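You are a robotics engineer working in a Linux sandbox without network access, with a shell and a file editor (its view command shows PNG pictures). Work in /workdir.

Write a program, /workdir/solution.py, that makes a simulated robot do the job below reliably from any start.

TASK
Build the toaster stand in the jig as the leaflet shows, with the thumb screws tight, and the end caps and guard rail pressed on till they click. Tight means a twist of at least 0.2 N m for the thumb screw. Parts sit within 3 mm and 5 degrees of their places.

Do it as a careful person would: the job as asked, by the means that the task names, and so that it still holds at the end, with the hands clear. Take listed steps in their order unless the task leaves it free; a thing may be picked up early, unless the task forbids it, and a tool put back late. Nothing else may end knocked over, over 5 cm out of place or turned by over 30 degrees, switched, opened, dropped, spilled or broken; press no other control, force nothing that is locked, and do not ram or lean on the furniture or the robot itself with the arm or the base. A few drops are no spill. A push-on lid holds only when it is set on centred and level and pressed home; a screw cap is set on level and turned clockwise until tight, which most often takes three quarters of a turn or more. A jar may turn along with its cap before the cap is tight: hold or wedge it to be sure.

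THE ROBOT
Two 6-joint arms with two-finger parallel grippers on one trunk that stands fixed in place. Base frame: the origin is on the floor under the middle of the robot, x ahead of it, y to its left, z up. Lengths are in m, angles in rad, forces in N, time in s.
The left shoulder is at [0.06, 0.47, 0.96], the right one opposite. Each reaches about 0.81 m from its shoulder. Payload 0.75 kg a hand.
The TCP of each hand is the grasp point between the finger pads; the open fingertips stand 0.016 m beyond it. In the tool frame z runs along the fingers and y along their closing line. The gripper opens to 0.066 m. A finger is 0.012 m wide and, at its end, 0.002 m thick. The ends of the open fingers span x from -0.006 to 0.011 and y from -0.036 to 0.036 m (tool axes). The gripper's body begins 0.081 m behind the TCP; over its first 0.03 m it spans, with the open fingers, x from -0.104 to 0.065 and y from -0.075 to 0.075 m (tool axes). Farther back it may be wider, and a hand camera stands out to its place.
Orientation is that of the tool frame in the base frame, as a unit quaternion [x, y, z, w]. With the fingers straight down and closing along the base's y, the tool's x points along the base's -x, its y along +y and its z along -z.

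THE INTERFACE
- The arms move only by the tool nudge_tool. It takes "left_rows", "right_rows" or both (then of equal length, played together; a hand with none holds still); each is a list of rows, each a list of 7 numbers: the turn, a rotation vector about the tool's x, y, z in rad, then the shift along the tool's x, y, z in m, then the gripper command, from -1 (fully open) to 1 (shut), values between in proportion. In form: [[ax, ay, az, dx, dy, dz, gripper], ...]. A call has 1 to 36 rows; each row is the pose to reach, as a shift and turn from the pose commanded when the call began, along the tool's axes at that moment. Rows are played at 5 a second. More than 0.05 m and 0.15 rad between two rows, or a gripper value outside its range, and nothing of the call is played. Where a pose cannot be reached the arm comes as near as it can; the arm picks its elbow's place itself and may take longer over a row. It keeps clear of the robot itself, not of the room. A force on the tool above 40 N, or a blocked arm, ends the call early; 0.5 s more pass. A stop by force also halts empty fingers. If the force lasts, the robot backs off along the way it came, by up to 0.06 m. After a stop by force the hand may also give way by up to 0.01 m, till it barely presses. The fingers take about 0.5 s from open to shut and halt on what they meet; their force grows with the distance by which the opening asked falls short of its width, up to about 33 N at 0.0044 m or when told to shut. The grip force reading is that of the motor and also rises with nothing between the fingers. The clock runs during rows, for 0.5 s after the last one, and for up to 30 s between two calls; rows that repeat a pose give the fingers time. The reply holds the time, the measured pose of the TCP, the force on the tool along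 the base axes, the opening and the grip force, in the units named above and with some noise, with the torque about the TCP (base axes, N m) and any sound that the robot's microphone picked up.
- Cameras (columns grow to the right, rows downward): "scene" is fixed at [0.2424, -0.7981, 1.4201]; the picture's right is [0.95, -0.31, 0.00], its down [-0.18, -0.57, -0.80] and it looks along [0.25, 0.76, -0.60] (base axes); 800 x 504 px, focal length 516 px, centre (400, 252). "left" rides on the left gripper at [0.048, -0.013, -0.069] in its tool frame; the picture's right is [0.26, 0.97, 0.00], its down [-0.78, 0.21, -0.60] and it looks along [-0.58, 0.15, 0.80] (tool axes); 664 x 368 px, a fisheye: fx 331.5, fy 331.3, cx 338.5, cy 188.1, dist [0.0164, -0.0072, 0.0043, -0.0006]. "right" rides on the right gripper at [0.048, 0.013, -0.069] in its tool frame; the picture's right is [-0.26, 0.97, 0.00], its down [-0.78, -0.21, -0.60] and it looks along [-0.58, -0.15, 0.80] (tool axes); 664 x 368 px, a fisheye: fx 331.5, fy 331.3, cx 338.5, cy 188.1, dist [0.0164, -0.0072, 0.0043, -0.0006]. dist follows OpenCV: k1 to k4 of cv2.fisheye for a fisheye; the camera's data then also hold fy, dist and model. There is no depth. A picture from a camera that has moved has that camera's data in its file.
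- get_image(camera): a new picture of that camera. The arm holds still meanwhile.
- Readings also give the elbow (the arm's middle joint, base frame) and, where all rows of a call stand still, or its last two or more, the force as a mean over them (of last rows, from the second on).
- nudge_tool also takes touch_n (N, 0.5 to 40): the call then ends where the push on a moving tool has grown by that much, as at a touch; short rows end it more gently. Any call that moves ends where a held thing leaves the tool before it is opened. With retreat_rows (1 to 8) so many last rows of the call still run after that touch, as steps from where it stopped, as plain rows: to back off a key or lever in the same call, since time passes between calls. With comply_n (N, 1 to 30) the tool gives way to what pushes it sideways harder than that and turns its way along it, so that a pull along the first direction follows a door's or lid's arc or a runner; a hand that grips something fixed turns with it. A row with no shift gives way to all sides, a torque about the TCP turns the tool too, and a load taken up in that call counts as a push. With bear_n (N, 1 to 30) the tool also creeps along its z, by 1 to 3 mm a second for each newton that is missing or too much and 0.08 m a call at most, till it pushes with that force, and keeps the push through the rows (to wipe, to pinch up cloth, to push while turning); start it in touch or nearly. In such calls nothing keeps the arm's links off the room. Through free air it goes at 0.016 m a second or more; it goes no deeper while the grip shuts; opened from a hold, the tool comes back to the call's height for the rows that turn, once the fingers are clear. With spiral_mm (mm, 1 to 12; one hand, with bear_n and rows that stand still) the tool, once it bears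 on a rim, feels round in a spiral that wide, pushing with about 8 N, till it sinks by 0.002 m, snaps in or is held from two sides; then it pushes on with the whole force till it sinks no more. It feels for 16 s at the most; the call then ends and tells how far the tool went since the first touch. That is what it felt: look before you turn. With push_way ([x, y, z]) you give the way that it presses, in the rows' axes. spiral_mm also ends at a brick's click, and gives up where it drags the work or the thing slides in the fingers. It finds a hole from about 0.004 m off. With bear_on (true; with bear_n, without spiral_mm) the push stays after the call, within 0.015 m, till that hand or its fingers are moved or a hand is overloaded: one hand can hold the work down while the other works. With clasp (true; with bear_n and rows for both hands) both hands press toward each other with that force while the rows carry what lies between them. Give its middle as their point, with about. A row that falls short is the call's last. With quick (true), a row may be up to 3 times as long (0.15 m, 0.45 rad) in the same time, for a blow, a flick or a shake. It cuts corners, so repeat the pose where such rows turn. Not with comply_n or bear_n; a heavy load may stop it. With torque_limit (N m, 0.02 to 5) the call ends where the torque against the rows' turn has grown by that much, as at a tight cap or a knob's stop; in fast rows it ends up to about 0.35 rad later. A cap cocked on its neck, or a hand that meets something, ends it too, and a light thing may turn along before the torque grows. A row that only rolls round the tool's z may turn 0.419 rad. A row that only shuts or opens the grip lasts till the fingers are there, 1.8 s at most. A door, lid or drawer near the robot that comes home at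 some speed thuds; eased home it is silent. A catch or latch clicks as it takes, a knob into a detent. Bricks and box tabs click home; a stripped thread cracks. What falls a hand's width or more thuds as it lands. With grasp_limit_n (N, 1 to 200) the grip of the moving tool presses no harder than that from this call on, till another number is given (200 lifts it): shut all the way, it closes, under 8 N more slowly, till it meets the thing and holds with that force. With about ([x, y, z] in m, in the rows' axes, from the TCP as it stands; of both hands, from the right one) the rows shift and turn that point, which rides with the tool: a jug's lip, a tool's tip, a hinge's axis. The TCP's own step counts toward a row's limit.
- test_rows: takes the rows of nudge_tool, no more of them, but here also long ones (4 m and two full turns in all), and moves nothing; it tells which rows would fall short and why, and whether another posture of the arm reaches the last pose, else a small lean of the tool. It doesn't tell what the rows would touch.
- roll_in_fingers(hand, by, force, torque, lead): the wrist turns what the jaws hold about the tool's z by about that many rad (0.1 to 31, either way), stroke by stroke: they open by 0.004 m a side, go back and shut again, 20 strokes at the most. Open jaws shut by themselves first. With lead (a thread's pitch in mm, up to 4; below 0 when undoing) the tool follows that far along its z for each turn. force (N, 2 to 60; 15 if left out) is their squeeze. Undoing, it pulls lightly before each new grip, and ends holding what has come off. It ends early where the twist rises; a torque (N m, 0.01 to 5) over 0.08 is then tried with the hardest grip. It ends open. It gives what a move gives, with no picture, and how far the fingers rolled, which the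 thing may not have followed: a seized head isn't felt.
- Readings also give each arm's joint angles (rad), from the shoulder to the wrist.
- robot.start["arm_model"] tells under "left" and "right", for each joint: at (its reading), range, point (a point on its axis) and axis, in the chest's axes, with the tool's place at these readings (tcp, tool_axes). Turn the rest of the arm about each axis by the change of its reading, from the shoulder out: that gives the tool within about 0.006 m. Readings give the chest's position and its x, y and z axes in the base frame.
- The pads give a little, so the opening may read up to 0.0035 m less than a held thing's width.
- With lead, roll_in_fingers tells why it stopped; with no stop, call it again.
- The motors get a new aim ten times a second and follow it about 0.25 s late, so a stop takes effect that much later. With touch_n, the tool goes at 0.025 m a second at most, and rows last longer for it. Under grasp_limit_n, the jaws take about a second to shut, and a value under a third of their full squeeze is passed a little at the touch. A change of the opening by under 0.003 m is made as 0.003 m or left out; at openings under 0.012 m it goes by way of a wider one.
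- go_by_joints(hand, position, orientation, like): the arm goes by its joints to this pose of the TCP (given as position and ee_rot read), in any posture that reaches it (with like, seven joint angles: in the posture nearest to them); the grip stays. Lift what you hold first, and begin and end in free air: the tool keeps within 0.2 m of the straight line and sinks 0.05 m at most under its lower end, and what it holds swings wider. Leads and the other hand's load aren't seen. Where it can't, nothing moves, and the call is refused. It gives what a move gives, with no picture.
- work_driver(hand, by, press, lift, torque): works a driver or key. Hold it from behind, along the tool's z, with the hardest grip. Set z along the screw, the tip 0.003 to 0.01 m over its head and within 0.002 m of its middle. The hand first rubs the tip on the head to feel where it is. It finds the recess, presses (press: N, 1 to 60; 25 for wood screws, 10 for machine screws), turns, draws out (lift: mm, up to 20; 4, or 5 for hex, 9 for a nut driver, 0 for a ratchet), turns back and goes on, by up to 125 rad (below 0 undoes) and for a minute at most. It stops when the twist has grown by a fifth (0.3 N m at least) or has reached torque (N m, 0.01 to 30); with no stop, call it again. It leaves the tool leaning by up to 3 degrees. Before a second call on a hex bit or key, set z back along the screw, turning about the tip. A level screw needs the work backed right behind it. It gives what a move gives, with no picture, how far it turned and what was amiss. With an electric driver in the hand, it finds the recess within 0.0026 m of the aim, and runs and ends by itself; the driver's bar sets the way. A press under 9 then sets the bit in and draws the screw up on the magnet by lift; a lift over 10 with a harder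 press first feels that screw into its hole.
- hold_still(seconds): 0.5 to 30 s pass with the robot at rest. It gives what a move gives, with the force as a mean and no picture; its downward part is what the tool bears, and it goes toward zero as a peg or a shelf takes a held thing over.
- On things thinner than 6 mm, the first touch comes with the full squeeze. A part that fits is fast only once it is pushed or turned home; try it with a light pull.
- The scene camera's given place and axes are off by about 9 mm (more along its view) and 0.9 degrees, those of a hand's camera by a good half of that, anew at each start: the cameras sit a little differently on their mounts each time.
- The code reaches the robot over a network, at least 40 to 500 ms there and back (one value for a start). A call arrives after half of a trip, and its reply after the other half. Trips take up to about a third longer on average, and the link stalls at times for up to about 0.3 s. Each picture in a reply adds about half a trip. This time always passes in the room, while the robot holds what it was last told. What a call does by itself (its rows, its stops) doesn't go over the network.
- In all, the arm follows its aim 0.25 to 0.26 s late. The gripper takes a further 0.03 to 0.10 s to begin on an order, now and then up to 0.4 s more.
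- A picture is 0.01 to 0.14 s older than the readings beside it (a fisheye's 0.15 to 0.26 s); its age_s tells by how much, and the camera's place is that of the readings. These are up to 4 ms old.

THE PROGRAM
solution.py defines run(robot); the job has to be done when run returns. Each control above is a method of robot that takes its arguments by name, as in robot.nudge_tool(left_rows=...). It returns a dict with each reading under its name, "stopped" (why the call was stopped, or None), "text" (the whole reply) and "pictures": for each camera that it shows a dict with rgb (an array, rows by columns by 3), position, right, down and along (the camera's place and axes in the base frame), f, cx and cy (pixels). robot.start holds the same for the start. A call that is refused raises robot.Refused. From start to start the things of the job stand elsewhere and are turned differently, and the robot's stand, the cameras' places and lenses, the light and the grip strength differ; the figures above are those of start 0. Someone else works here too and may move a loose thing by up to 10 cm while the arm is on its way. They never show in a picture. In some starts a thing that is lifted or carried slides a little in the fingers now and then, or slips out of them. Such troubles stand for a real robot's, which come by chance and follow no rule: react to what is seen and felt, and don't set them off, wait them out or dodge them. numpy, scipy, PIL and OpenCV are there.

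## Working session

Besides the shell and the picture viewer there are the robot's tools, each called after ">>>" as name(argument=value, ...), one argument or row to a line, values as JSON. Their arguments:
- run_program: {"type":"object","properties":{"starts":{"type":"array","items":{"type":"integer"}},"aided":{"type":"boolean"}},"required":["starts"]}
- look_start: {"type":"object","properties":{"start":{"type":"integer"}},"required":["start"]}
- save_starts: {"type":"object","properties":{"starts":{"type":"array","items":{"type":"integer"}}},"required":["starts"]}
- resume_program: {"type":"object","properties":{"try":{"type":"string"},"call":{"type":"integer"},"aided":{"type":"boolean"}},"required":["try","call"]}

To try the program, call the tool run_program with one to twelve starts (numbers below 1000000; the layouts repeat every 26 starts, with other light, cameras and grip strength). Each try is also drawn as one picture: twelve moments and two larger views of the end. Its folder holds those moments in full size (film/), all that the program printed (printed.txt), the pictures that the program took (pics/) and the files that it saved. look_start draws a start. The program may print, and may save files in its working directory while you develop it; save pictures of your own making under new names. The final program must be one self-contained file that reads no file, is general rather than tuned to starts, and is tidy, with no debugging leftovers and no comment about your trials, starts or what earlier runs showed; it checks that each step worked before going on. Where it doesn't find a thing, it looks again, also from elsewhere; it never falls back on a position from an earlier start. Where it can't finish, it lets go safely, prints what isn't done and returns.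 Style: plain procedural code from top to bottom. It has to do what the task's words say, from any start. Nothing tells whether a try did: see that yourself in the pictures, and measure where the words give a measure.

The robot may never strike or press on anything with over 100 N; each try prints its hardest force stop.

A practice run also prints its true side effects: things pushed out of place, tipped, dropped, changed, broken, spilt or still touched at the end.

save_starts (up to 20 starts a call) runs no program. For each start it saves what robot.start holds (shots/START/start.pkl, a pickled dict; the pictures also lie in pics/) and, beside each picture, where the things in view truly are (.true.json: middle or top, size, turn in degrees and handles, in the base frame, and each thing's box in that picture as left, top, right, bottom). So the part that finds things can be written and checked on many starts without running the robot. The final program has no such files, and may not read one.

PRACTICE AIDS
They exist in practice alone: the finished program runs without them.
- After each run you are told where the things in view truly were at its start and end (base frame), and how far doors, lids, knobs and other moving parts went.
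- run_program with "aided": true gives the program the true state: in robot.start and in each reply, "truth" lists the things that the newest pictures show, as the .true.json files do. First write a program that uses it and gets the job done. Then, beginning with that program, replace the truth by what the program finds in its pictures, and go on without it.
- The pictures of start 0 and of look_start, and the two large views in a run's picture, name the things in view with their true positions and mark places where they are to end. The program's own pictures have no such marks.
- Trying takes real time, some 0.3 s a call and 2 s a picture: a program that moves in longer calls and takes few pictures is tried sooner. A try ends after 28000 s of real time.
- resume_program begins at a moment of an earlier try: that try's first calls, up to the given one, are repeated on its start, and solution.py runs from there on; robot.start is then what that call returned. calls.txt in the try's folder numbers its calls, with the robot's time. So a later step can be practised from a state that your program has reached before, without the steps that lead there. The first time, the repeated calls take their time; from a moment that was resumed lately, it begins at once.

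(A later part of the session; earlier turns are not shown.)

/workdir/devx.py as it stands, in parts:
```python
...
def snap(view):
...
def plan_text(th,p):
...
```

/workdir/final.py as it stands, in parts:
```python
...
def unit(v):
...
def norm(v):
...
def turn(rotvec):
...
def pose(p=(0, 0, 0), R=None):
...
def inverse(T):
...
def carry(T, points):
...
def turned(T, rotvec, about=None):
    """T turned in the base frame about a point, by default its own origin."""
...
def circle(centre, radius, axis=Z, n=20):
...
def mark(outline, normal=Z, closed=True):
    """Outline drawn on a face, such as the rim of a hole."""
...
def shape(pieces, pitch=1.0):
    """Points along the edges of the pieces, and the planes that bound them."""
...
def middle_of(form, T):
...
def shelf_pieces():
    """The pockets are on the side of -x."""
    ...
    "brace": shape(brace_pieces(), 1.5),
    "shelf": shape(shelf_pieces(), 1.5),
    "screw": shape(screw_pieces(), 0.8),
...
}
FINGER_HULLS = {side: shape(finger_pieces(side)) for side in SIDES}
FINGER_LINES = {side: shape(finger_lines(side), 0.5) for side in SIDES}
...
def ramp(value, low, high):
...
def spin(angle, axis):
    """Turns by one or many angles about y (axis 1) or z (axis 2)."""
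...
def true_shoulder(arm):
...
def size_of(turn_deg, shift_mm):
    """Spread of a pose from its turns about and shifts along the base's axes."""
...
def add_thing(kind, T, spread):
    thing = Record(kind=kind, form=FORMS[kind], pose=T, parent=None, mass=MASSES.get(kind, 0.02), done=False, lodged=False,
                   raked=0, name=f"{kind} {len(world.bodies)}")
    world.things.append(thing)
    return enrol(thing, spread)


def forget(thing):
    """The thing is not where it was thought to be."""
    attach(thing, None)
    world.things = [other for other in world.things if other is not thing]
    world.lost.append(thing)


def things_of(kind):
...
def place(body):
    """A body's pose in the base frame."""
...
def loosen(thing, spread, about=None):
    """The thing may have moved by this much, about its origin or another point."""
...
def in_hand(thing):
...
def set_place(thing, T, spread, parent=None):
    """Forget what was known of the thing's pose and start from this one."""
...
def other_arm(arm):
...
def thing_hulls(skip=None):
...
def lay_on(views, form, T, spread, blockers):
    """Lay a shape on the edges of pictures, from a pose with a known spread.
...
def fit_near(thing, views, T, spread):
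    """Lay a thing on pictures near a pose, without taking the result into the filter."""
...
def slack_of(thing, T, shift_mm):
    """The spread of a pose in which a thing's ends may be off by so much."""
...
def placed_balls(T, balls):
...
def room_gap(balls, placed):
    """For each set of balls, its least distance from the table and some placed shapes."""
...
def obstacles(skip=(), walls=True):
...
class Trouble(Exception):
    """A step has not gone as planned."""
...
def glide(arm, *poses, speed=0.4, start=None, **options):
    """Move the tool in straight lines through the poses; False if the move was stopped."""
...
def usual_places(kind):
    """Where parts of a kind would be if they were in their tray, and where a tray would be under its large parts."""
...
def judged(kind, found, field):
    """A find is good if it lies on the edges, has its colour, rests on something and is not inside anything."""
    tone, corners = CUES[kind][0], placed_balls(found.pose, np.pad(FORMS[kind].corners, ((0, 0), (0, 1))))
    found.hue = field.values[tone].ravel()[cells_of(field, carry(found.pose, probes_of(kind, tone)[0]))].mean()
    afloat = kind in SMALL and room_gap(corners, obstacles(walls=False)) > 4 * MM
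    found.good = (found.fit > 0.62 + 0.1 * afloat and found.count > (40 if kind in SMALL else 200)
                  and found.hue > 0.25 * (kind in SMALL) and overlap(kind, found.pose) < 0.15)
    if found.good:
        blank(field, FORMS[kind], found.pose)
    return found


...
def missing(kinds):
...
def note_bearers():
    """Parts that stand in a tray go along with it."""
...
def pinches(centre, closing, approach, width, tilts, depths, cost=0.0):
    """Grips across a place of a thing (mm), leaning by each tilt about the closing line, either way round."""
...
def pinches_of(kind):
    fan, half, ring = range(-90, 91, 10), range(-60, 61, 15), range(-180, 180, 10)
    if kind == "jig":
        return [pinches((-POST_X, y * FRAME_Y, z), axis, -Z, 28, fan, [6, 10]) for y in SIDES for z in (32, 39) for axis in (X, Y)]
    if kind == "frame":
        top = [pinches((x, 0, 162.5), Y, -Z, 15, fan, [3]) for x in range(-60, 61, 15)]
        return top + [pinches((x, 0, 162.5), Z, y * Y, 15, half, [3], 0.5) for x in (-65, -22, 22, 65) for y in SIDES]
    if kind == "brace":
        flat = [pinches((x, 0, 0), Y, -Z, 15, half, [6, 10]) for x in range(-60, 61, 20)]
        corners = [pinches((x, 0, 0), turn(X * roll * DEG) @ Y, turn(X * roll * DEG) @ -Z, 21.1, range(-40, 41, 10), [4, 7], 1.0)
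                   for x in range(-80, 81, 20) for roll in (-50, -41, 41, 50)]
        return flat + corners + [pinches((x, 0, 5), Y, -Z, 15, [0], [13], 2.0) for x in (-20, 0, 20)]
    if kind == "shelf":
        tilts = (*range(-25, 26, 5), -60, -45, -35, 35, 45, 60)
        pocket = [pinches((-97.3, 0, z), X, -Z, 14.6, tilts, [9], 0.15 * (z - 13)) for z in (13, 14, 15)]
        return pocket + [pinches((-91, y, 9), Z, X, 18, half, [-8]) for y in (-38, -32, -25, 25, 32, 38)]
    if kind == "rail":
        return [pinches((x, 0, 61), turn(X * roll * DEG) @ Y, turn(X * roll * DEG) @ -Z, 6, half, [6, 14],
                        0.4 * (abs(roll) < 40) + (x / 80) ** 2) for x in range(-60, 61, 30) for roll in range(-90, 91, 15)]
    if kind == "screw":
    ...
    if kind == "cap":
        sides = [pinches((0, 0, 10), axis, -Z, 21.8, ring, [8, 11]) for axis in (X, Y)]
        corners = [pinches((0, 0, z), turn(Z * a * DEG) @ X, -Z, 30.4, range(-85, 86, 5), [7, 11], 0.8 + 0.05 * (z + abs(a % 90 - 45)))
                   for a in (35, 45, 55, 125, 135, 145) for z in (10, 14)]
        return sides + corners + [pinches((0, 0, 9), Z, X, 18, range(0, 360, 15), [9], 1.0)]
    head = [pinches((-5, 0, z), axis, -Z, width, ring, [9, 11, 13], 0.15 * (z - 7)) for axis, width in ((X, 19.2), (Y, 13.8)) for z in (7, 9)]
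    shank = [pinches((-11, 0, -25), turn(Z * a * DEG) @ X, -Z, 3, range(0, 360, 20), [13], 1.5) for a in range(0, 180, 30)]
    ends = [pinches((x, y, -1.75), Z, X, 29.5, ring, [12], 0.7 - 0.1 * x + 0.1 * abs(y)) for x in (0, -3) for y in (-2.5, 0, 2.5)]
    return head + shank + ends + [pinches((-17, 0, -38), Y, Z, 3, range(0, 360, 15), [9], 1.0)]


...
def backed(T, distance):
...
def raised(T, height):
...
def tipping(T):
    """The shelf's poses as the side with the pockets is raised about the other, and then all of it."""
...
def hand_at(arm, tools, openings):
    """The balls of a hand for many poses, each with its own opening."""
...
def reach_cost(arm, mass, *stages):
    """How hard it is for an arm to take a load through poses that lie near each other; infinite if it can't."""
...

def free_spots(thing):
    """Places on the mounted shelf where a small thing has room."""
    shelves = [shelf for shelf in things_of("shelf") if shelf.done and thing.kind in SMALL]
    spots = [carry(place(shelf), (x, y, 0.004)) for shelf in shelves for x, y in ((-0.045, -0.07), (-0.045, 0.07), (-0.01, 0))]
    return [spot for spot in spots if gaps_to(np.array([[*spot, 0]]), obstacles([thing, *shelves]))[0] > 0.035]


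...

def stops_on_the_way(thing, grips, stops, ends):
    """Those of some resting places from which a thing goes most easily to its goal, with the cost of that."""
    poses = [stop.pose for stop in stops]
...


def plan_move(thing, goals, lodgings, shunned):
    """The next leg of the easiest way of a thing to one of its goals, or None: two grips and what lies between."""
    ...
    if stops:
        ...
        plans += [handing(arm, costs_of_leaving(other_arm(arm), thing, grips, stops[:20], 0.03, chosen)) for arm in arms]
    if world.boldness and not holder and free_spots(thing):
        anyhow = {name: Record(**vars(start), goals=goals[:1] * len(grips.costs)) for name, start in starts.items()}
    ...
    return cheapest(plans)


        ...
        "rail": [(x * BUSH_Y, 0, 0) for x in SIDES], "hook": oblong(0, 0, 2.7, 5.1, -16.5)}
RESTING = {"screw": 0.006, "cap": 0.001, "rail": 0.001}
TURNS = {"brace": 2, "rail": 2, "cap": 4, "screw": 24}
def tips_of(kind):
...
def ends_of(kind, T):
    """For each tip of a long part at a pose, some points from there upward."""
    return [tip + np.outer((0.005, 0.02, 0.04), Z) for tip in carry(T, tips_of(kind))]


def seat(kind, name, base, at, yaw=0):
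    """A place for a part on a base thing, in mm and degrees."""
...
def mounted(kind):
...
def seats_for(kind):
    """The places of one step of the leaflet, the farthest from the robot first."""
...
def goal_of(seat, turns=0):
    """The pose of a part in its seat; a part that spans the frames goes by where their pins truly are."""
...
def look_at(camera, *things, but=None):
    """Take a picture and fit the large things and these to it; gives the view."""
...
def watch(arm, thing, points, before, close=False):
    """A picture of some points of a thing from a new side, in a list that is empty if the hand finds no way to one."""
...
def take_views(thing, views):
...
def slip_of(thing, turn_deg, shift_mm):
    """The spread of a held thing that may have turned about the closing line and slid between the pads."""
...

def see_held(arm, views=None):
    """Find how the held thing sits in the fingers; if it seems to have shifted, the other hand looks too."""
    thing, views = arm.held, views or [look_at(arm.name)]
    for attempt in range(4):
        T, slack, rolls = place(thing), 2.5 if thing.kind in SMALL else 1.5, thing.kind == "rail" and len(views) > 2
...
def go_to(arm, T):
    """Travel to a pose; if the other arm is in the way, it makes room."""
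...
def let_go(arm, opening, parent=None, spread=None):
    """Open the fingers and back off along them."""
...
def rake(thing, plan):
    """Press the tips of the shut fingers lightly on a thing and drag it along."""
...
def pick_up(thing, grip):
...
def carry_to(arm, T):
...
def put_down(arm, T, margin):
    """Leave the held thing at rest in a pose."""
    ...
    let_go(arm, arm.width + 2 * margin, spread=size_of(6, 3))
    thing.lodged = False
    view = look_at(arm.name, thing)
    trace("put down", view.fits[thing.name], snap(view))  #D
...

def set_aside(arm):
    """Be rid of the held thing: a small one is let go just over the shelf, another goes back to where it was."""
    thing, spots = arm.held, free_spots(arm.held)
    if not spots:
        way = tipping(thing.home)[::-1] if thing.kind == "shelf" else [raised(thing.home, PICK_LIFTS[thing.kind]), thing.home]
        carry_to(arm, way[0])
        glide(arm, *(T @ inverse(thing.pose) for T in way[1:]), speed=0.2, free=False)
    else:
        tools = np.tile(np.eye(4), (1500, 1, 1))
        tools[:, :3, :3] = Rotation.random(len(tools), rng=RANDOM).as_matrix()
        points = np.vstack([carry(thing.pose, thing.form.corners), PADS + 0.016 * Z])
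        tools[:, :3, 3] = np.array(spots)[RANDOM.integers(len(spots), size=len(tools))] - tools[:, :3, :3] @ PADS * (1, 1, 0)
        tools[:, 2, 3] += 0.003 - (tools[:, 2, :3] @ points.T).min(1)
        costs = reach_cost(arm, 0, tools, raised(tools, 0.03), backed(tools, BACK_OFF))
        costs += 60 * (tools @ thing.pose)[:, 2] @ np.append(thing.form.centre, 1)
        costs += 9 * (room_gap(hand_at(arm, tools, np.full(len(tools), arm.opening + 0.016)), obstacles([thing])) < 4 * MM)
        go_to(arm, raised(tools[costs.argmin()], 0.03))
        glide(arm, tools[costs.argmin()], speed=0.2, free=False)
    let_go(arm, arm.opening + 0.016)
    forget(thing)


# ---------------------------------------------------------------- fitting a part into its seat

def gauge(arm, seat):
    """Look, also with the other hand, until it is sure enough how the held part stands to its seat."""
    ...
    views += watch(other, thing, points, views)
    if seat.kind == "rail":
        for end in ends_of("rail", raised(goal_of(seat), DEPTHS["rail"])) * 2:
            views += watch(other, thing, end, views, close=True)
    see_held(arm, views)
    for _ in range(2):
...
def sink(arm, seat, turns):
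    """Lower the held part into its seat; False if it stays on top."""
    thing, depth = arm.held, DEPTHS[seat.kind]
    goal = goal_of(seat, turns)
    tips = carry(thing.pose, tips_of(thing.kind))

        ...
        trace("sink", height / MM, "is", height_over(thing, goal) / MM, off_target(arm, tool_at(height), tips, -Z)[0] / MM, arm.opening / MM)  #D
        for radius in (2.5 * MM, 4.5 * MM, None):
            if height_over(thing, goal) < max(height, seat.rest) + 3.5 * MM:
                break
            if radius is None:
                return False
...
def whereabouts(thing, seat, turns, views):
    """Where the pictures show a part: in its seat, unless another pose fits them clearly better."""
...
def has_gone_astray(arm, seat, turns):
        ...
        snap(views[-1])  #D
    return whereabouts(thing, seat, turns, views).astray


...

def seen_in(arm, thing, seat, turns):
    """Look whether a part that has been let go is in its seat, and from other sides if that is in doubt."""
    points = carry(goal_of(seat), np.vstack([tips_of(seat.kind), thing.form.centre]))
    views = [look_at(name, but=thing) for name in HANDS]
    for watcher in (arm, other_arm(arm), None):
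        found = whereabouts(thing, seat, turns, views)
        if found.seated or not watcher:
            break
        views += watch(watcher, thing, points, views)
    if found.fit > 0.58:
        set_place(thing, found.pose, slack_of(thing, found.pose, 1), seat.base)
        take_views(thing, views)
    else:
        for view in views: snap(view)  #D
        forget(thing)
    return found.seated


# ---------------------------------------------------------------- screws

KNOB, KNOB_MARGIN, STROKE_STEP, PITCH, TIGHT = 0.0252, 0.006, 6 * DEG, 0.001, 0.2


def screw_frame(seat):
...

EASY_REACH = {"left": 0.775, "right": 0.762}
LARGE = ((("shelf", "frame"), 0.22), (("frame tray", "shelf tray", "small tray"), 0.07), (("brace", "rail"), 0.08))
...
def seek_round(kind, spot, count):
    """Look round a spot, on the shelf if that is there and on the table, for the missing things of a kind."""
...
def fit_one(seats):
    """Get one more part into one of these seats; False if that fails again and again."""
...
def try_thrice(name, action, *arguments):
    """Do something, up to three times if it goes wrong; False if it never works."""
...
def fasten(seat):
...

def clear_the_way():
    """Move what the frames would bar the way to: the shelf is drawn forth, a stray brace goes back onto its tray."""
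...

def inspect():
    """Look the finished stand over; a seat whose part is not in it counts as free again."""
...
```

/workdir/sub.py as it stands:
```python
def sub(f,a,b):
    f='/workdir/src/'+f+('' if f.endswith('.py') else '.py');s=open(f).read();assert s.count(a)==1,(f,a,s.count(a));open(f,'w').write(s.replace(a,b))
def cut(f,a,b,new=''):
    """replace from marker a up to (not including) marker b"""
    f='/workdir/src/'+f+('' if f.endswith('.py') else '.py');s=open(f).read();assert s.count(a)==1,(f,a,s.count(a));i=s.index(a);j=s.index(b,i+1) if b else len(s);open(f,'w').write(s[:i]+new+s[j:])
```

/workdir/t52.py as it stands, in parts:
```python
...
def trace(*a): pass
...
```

View /workdir/runs/035_start98/film.png

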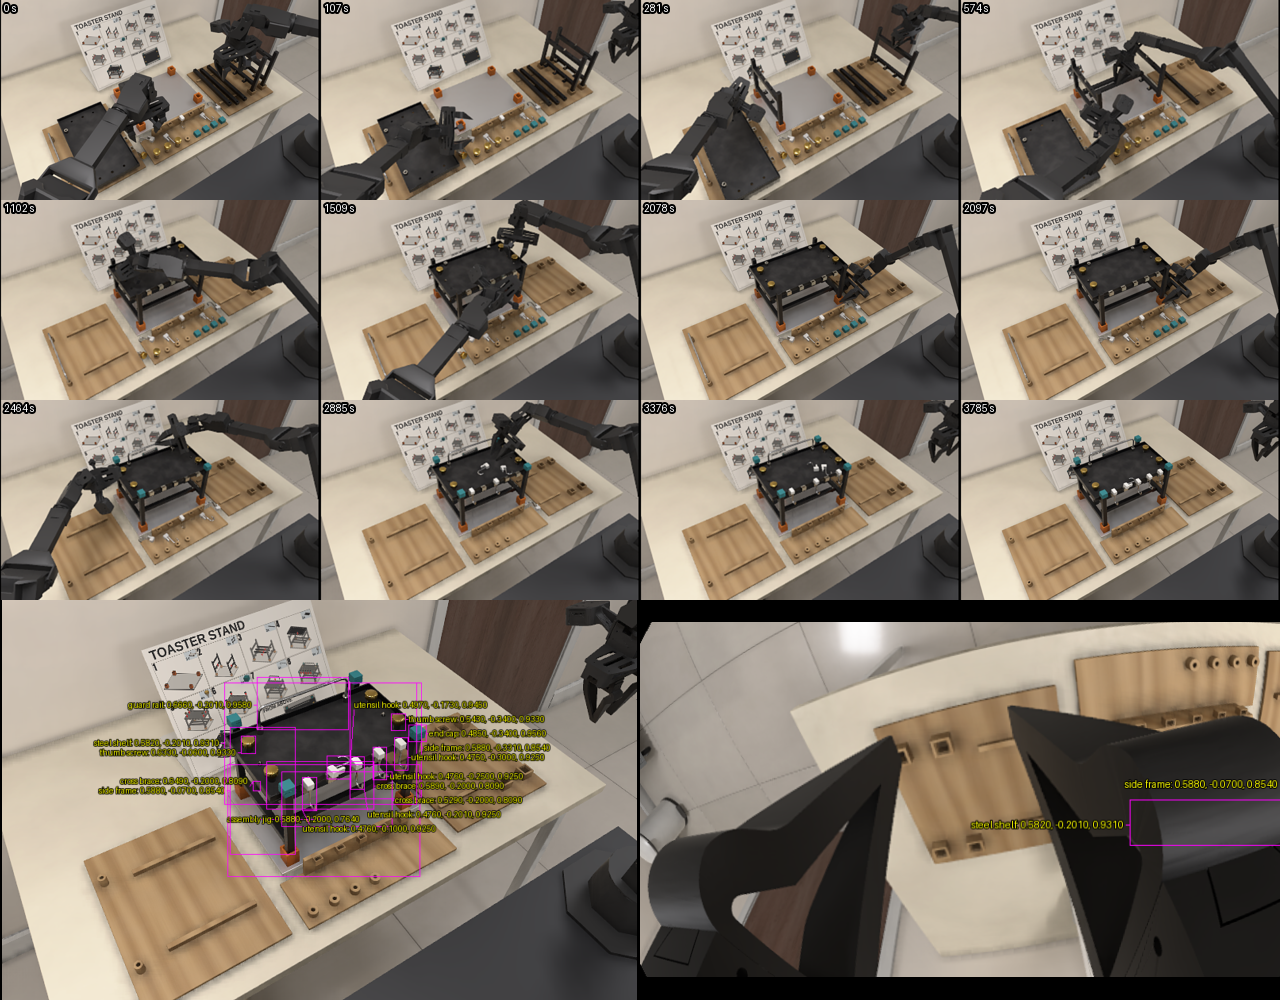

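```bash
cd /workdir; cat > e3.py <<'EOF'
exec(open('sub.py').read())
# ---- grips
sub('j_grasp','''        flat = [pinches((x, 0, 0), Y, -Z, 15, half, [6, 10]) for x in range(-60, 61, 20)]
        corners = [pinches((x, 0, 0), turn(X * roll * DEG) @ Y, turn(X * roll * DEG) @ -Z, 21.1, range(-40, 41, 10), [4, 7], 1.0)
                   for x in range(-80, 81, 20) for roll in (-50, -41, 41, 50)]
''','''        flat = [pinches((x, 0, 0), Y, -Z, 15, np.arange(-60, 61, 7.5), [6, 10]) for x in range(-60, 61, 10)]
        corners = [pinches((x, 0, 0), turn(X * roll * DEG) @ Y, turn(X * roll * DEG) @ -Z, 21.1, range(-40, 41, 10), [4, 7],
                           0.8 + (x / 60) ** 2) for x in range(-80, 81, 20) for roll in (-50, -41, 41, 50)]
''')
sub('j_grasp','''    return head + shank + ends + [pinches((-17, 0, -38), Y, Z, 3, range(0, 360, 15), [9], 1.0)]
''','''    brink = [pinches((-5, 0, z), X, side * Y, 19.2, range(-40, 41, 10), [17.5], 0.5) for side in SIDES for z in (5, 8)]
    return head + shank + ends + brink + [pinches((-17, 0, -38), Y, Z, 3, range(0, 360, 15), [9], 1.0)]
''')
cut('j_grasp','def free_spots(','def stops_on_the_way(','''def floor_spots():
    """Points on the small tray's floor and on the mounted shelf, where a small thing can be laid."""
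    grids = {"small tray": ((8, 24, 40), range(-145, 146, 29), [8.4]), "shelf": ((-55, -25, 5), range(-96, 97, 32), [4])}
    floors = things_of("small tray") + mounted("shelf")
    return [spot for floor in floors for spot in carry(place(floor), np.multiply(list(itertools.product(*grids[floor.kind])), MM))]


def laid_at(thing, spots, turns):
    """Poses of a thing, turned so, with its middle over these spots and its lowest point on them; and the room round it."""
    corners = thing.form.corners @ np.swapaxes(turns, 1, 2)
    poses = np.tile(np.eye(4), (len(spots), 1, 1))
    poses[:, :3, :3], poses[:, :3, 3] = turns, spots - (corners.min(1) + np.ptp(corners, axis=1) * (0.5, 0.5, 0))
    return poses, room_gap(placed_balls(raised(poses, 0.012), thing.form.balls), obstacles([thing])), \\
        room_gap(placed_balls(raised(poses, 0.004), thing.form.balls), obstacles([thing]))


def stations_for(thing):
    """Free poses in which a brace can be laid on its tray, or a small thing on a floor, to be taken anew."""
    others = [(other.form, place(other)) for other in world.things if other.kind == thing.kind and not in_hand(other)]
    rests = {"cap": [np.eye(3), turn(np.pi / 2 * X), turn(-np.pi / 2 * X), turn(np.pi / 2 * Y), turn(-np.pi / 2 * Y)],
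             "hook": RESTS["hook"][1:], "screw": [turn(69 * DEG * axis) for axis in (X, Y, -X, -Y)]}.get(thing.kind)
    poses, spots = [], np.array(floor_spots())
    if thing.kind == "brace" and not thing.lodged:
        poses = [T @ pose(R=turn(yaw * Z)) for T in usual_places("brace") for yaw in (0, np.pi)]
    elif rests and len(spots):
        turns = spin(RANDOM.uniform(0, 2 * np.pi, 700), 2) @ np.array(rests)[RANDOM.integers(len(rests), size=700)]
        poses, above, beside = laid_at(thing, spots[RANDOM.integers(len(spots), size=700)], turns)
        poses = poses[(above > 9 * MM) & (beside > 2 * MM)][:130]
    return [Record(pose=T, seat=None, cost=2.0 * thing.moves + 3 * (thing.kind == "hook" and T[2, 2] < -0.9)) for T in poses
            if not others or room_gap(placed_balls(T, thing.form.balls), others) > 8 * MM]


''')
sub('j_grasp','''    if world.boldness and not holder and free_spots(thing):''','''    if world.boldness and not holder and thing.kind in SMALL:''')
sub('e_world','''                   raked=0, name''','''                   raked=0, moves=0, name''')
cut('l_hands','def set_aside(','''

# ---------------------------------------------------------------- fitting a part''','''def set_aside(arm):
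    """Be rid of the held thing: a small one is let go just over a free floor, another goes back to where it was."""
    thing, spots = arm.held, np.array(floor_spots())
    if thing.kind in SMALL and len(spots):
        turns = Rotation.random(2500, rng=RANDOM).as_matrix()
        poses, above, beside = laid_at(thing, spots[RANDOM.integers(len(spots), size=len(turns))], turns)
        costs = 60 * (turns @ thing.form.centre)[:, 2] - 60 * (turns @ thing.form.corners.T)[:, 2].min(1)
        costs += 6 * ramp(above, 0.012, 0.004) + 9 * (beside < MM)
        tools = raised(poses, 0.002) @ inverse(thing.pose)
        for _ in range(8):
            tight = room_gap(hand_at(arm, tools, np.full(len(tools), arm.opening + 0.016)), obstacles([thing])) < 2.5 * MM
            tools[tight, 2, 3] += 0.002
            costs += 0.6 * tight
        costs += 9 * tight + reach_cost(arm, 0, tools, raised(tools, 0.03), backed(tools, BACK_OFF))
        go_to(arm, raised(tools[costs.argmin()], 0.03))
        glide(arm, tools[costs.argmin()], speed=0.2, free=False)
    else:
        way = tipping(thing.home)[::-1] if thing.kind == "shelf" else [raised(thing.home, PICK_LIFTS[thing.kind]), thing.home]
        carry_to(arm, way[0])
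        glide(arm, *(T @ inverse(thing.pose) for T in way[1:]), speed=0.2, free=False)
    let_go(arm, arm.opening + 0.016)
    forget(thing)
''')
sub('l_hands','''    thing.lodged = False
    view = look_at''','''    thing.lodged, thing.moves = False, thing.moves + 1
    view = look_at''')
sub('l_hands','''        forget(thing)
        raise Trouble("it has rolled away")
''','''        forget(thing)
        raise Trouble("it has rolled away")
    note_bearers()
''')
# ---- brace that has snapped flat
sub('b_forms','''    "shelf": shape(shelf_pieces(), 1.5),''','''    "shelf": shape(shelf_pieces(), 1.5),''')
sub('b_forms','''FINGER_HULLS =''','''BRACE_HOLES = shape([mark(circle((x * 120, 0, z * 7.5), 3.5), z * Z) for x in SIDES for z in SIDES], 0.5)
FINGER_HULLS =''')
sub('l_hands','''def see_held(arm, views=None):''','''def see_snapped(arm):
    """A brace held by its edges has snapped flat between the pads; its holes show which way it has rolled."""
    thing, views = arm.held, [look_at(arm.name)]
    T, pads = place(thing), carry(arm.pose, PADS)
    for end in carry(T, tips_of("brace")):
        views += watch(other_arm(arm), thing, end + np.outer((0, 0.015), Z), views, close=True)
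    flat = turned(T, np.arctan2(T[:3, 2] @ arm.pose[:3, 1], T[:3, 1] @ arm.pose[:3, 1]) * T[:3, 0])
    starts = [turned(flat, swing * DEG * arm.pose[:3, 1], pads) for swing in (0, 8, -8, 18, -18)]
    flat = max((fit_near(thing, views, start, slip_of(thing, 6, 4)) for start in starts), key=lambda each: each.merit).pose
    options = [flat, turned(flat, np.pi / 2 * flat[:3, 0])]
    holes = [np.array([lay_on([view], BRACE_HOLES, T, size_of(0.1, 0.7), thing_hulls(thing))[2:] for view in views]) for T in options]
    trace("holes", holes[0].ravel(), holes[1].ravel())  #D
    thing.pose = inverse(arm.pose) @ options[int(np.argmax([(seen[:, 0] - 0.45) @ seen[:, 1] for seen in holes]))]
    arm.width, thing.lodged = 15 * MM, False
    loosen(thing, slip_of(thing, 1.5, 1.5))
    take_views(thing, views)
    raise Trouble("it has snapped round in the fingers")


def see_held(arm, views=None):''')
sub('l_hands','''    thing, views = arm.held, views or [look_at(arm.name)]
    for attempt in range(4):''','''    if arm.held.kind == "brace" and arm.width > 0.02 and arm.opening < 0.0155:
        see_snapped(arm)
    thing, views = arm.held, views or [look_at(arm.name)]
    for attempt in range(4):''')
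sub('l_hands','''    if seat.kind == "rail":
        for end in ends_of("rail", raised(goal_of(seat), DEPTHS["rail"])) * 2:
            views += watch(other, thing, end, views, close=True)
''','''    if seat.kind == "rail" or seat.kind == "brace" and arm.width > 0.02:
        for end in ends_of(seat.kind, raised(goal_of(seat), DEPTHS[seat.kind])) * 2:
            views += watch(other, thing, end, views, close=True)
''')
sub('k_seats','''    return [tip + np.outer((0.005, 0.02, 0.04), Z) for tip''','''    return [tip + np.outer((0.003, 0.015, 0.03), Z) for tip''')
sub('l_hands','''    thing, depth = arm.held, DEPTHS[seat.kind]
    goal = goal_of(seat, turns)
''','''    thing, depth, opening = arm.held, DEPTHS[seat.kind], arm.opening
    goal = goal_of(seat, turns)
''')
sub('l_hands','''        for radius in (2.5 * MM, 4.5 * MM, None):
            if height_over''','''        for radius in (2.5 * MM, 4.5 * MM, None):
            if arm.opening < opening - 3.5 * MM:
                return False
            if height_over''')
sub('l_hands','''    return whereabouts(thing, seat, turns, views).astray
''','''    found = whereabouts(thing, seat, turns, views)
    return found.astray or found.fit < 0.5 and found.count > 100
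''')
cut('l_hands','def seen_in(',None,'''def seen_in(arm, thing, seat, turns):
    """Look whether a part that has been let go is in its seat, and from other sides if that is in doubt.

    A hook's head looks much alike from all sides, so its wire has to be seen as well.
    """
    hook, views = seat.kind == "hook", [look_at(name, but=thing) for name in HANDS]
    points = carry(goal_of(seat), HOOK_POINTS if hook else np.vstack([tips_of(seat.kind), thing.form.centre]))
    if hook:
        views = watch(arm, thing, points, views) or views
    for watcher in (arm, other_arm(arm), None):
        found = whereabouts(thing, seat, turns, views)
        if found.seated and found.fit > 0.74 * hook or not watcher:
            break
        views += watch(watcher, thing, points, views)
    trace("seen", seat.name, found.fit, found.count, found.seated)  #D
    if found.fit > 0.58 + 0.06 * hook:
        set_place(thing, found.pose, slack_of(thing, found.pose, 1), seat.base)
        take_views(thing, views)
        return found.seated
    for view in views: snap(view)  #D
    forget(thing)
    return False
''')
sub('k_seats','''RESTING =''','''HOOK_POINTS = np.array([(-14, 0, 7), (-13, 0, -12), (-21, 0, -42), (-31, 0, -25)]) * MM
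RESTING =''')
# ---- finds
sub('i_find','''found.count > (40 if kind in SMALL else 200)''','''found.count > (100 if kind in SMALL else 200)''')
# ---- job
cut('z_job','def clear_the_way(','def inspect(','''def tidy_brace(brace):
    tray = things_of("frame tray")[0]
    places = [seat("brace", "place in the tray", tray, at) for at in TRAY_PLACES["brace"][2]]
    fit_one([max(places, key=lambda each: min(abs(goal_of(each) - place(other))[1, 3] for other in things_of("brace")))])
    for other in things_of("brace"):
        other.done = other.lodged = False


def lies_astray(thing):
    """Whether a loose hook is beside or behind the small tray, where the stand would bar the way to it."""
    x, y, _ = carry(inverse(things_of("small tray")[0].pose), middle_of(thing.form, place(thing))) / MM
    return not thing.done and (x > 88 or x > 55 and abs(y) > 178)


def tidy_hook():
    """Bring a stray hook into the small tray."""
    holders = [arm for arm in world.arms.values() if arm.held]
    if holders:
        set_aside(holders[0])
    if missing(["hook"]) and world.lost:
        seek_round("hook", middle_of(FORMS["hook"], world.lost[-1].pose), 4)
    for hook in filter(lies_astray, things_of("hook")):
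        for world.boldness in (0, 1, 2):
            plan = plan_move(hook, stations_for(hook) or [Record(pose=place(hook), seat=None, cost=np.inf)], [], (), simple=True)
            if plan:
                trace("PLAN", hook.name, plan_text(hook, plan), world.boldness)  #D
                if plan.way == "rake":
                    rake(hook, plan)
                    raise Trouble("it had to be raked out")
                pick_up(hook, plan.first)
                plan = plan_move(hook, stations_for(hook) or [plan.to], [], (), simple=True)
                put_down(plan.first.arm, plan.to.pose, plan.last.margin) if plan else set_aside(in_hand(hook))
                break


def clear_the_way():
    """Move what the stand would bar the way to: the shelf is drawn forth, stray parts go back onto their trays."""
    try_thrice("shelf", draw_shelf)
    J = place(things_of("jig")[0])
    if things_of("small tray"):
        try_thrice("hook", tidy_hook)
    for brace in things_of("brace") * len(things_of("frame tray")):
        if brace.parent is None and (abs(carry(inverse(J), place(brace)[:3, 3])[:2]) < (0.17, 0.205)).all():
            tidy_brace(brace)


def bring_within_reach(seats):
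    """If a seat is too far for either arm, the arm that is nearer to the jig draws it toward itself."""
    def way_from(point, arm):
        return (true_shoulder(arm) - point) * (1, 1, 0)

    jig, arms = things_of("jig")[0], list(world.arms.values())
    points = [goal_of(seat)[:3, 3] for seat in seats]
    far = max(points, key=lambda point: min(norm(way_from(point, arm)) for arm in arms))
    arm = min(arms, key=lambda arm: norm(way_from(jig.pose[:3, 3], arm)))
    socket = np.array([-POST_X, -arm.sign * FRAME_Y, 30]) * MM
    if min(norm(way_from(far, each)) for each in arms) > EASY_REACH + 0.012:
        way = unit(unit(way_from(far, arm)) + unit(jig.pose[:3, :3] @ socket * (1, 1, 0)))
        length = min(1.1 * (norm(way_from(far, arm)) - EASY_REACH), FARTHEST_SLIDE)
        try_thrice("jig", slide_jig, socket, carry(jig.home, socket) + length * way)


def build():
    """Take the steps of the leaflet in their order, as far as they succeed."""
    for kind in DEPTHS:
        if not any(seat.kind == kind for seat in world.seats):
            world.seats += seats_for(kind)
        seats = [seat for seat in world.seats if seat.kind == kind]
        if kind == "cap" and not all(seat.thing for seat in seats):
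            bring_within_reach(seats)
        for _ in seats:
            free = [seat for seat in seats if not seat.thing]
            if free and not fit_one(free if kind == "hook" else free[:1]):
                return False
            if not all(fasten(seat) for seat in seats if seat.thing):
                return False
    return True


''')
sub('z_job','''EASY_REACH = {"left": 0.775, "right": 0.762}''','''EASY_REACH, FARTHEST_SLIDE = 0.764, 0.044''')
EOF
python e3.py; grep -n "home" src/*.py | cut -c1-140; cat t31.py
```

```text
src/l_hands.py:247:    start = shelf.home = place(shelf)
src/l_hands.py:320:    thing.home, loose = place(thing), lies_loose(thing)
src/l_hands.py:332:        if not other.done and other is not thing and norm(middle_of(other.form, place(other)) - thing.home[:3, 3]) < 0.2:
src/l_hands.py:393:        way = tipping(thing.home)[::-1] if thing.kind == "shelf" else [raised(thing.home, PICK_LIFTS[thing.kind]), thing.
src/m_fasten.py:146:    """Press a part home with the tips of the shut fingers."""
src/z_job.py:285:        try_thrice("jig", slide_jig, socket, carry(jig.home, socket) + length * way)
exec(open('/workdir/t30.py').read().rsplit("if __na"+"me__",1)[0])
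NM={'frame':'side frame','shelf':'steel shelf','brace':'cross brace','rail':'guard rail','cap':'end cap','screw':'thumb screw','hook':'utensil hook'}
def some_calls(run,n):
    f=open(f'/workdir/runs/{run}/calls.pkl','rb');out=[]
    while sum(c[0]=='get_image' for c in out)<n:
        try: out.append(pickle.load(f))
        except EOFError: break
    return out
def load(run,count=17):
    calls=some_calls(run,count)
    class F: start=calls[0][2]
    set_up(F);jig,first=first_look();raw=[];world.walls=[]
    for k,kw,r in calls[1:]:
        if k!='get_image': take_reading(r);continue
        raw.append(picture_of(kw['camera'],r))
    n=[v.camera for v in raw].index('scene')+1
    return jig,raw[:n],raw[n:]
def report(run):
    G,tr=to_truth(int(run.split('start')[1]));out=[]
    for t in world.things:
        if t.kind in NM:
            c=middle_of(t.form,G@place(t));d=min([norm(c-u['centre'])*1000 for u in tr if u['name']==NM[t.kind]],default=99)
            if d>12 and sum(u['name']==NM[t.kind] for u in tr)==COUNTS[t.kind]: out.append('FALSE %s %s'%(t.kind,np.round(c*1000)))
    return ' '.join(out)
if __name__=='__main__':
  for run in [a for a in sys.argv[1:] if a[0]!='-']:
    t=time.time();jig,wide,close=load(run);find_large(jig,wide,wide);m=missing(k for k in COUNTS if k not in SMALL);t1=time.time()-t
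    for v in close: measure_things(v,world.things)
    find_small(jig,close+wide[:10])
    print(run,'%.0f %.0fs'%(t1,time.time()-t),m,[(k,len(things_of(k))) for k in missing(COUNTS)],report(run),flush=True)
    if '-p' in sys.argv:
        for v in close: refresh(v)
        sheet([overlay(v,sc=1.4) for v in close],cols=2)
```

```bash
cd /workdir && ls && wc -l src/*.py && cat build.py && cat sub.py && cat solution.py
```

```text
L.sh
__pycache__
ba0.py
ba1.pkl
ba1.py
ba2.py
build.py
clean.py
dev.py
devx.py
e1.py
e2.py
e3.py
fake.py
final.py
fing.pkl
fing.py
fing2.py
geom.py
kin1.py
kin2.py
lg.py
pics
runs
sheet.py
shots
solution.py
src
src_bak1
src_bak2
src_bak3
src_bak4
src_bak5
src_bak6
src_bak7
start0
sub.py
t1.py
t10.py
t11.py
t12.py
t13.py
t14.py
t15.py
t16.py
t17.py
t18.py
t19.py
t2.py
t20.py
t21.py
t3.py
t30.py
t31.py
t32.py
t33.py
t34.py
t35.py
t36.py
t37.py
t38.py
t39.py
t4.py
t40.py
t41.py
t42.py
t43.py
t44.py
t45.py
t46.py
t47.py
t48.py
t49.py
t5.py
t50.py
t51.py
t52.py
t6.py
t7.py
t8.py
t9.py
tr.py
v
   254 src/a_base.py
   133 src/b_forms.py
   253 src/c_vision.py
   125 src/d_arms.py
   325 src/e_world.py
   218 src/f_plan.py
   154 src/g_move.py
   118 src/h_look.py
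   290 src/i_find.py
   379 src/j_grasp.py
    92 src/k_seats.py
   537 src/l_hands.py
   172 src/m_fasten.py
   347 src/z_job.py
  3397 total
import glob,sys
s=''.join(open(f).read() for f in sorted(glob.glob('/workdir/src/[a-z]_*.py')))
open('/workdir/final.py','w').write(s)
open('/workdir/clean.py','w').write(''.join(l for l in s.splitlines(True) if not l.rstrip().endswith('#D')))
def sub(f,a,b):
    f='/workdir/src/'+f+('' if f.endswith('.py') else '.py');s=open(f).read();assert s.count(a)==1,(f,a,s.count(a));open(f,'w').write(s.replace(a,b))
def cut(f,a,b,new=''):
    """replace from marker a up to (not including) marker b"""
    f='/workdir/src/'+f+('' if f.endswith('.py') else '.py');s=open(f).read();assert s.count(a)==1,(f,a,s.count(a));i=s.index(a);j=s.index(b,i+1) if b else len(s);open(f,'w').write(s[:i]+new+s[j:])
exec(open('/workdir/final.py').read());exec(open('/workdir/devx.py').read())
job=run
def run(robot):
    watchdog(9000);job(Rec(robot))
```

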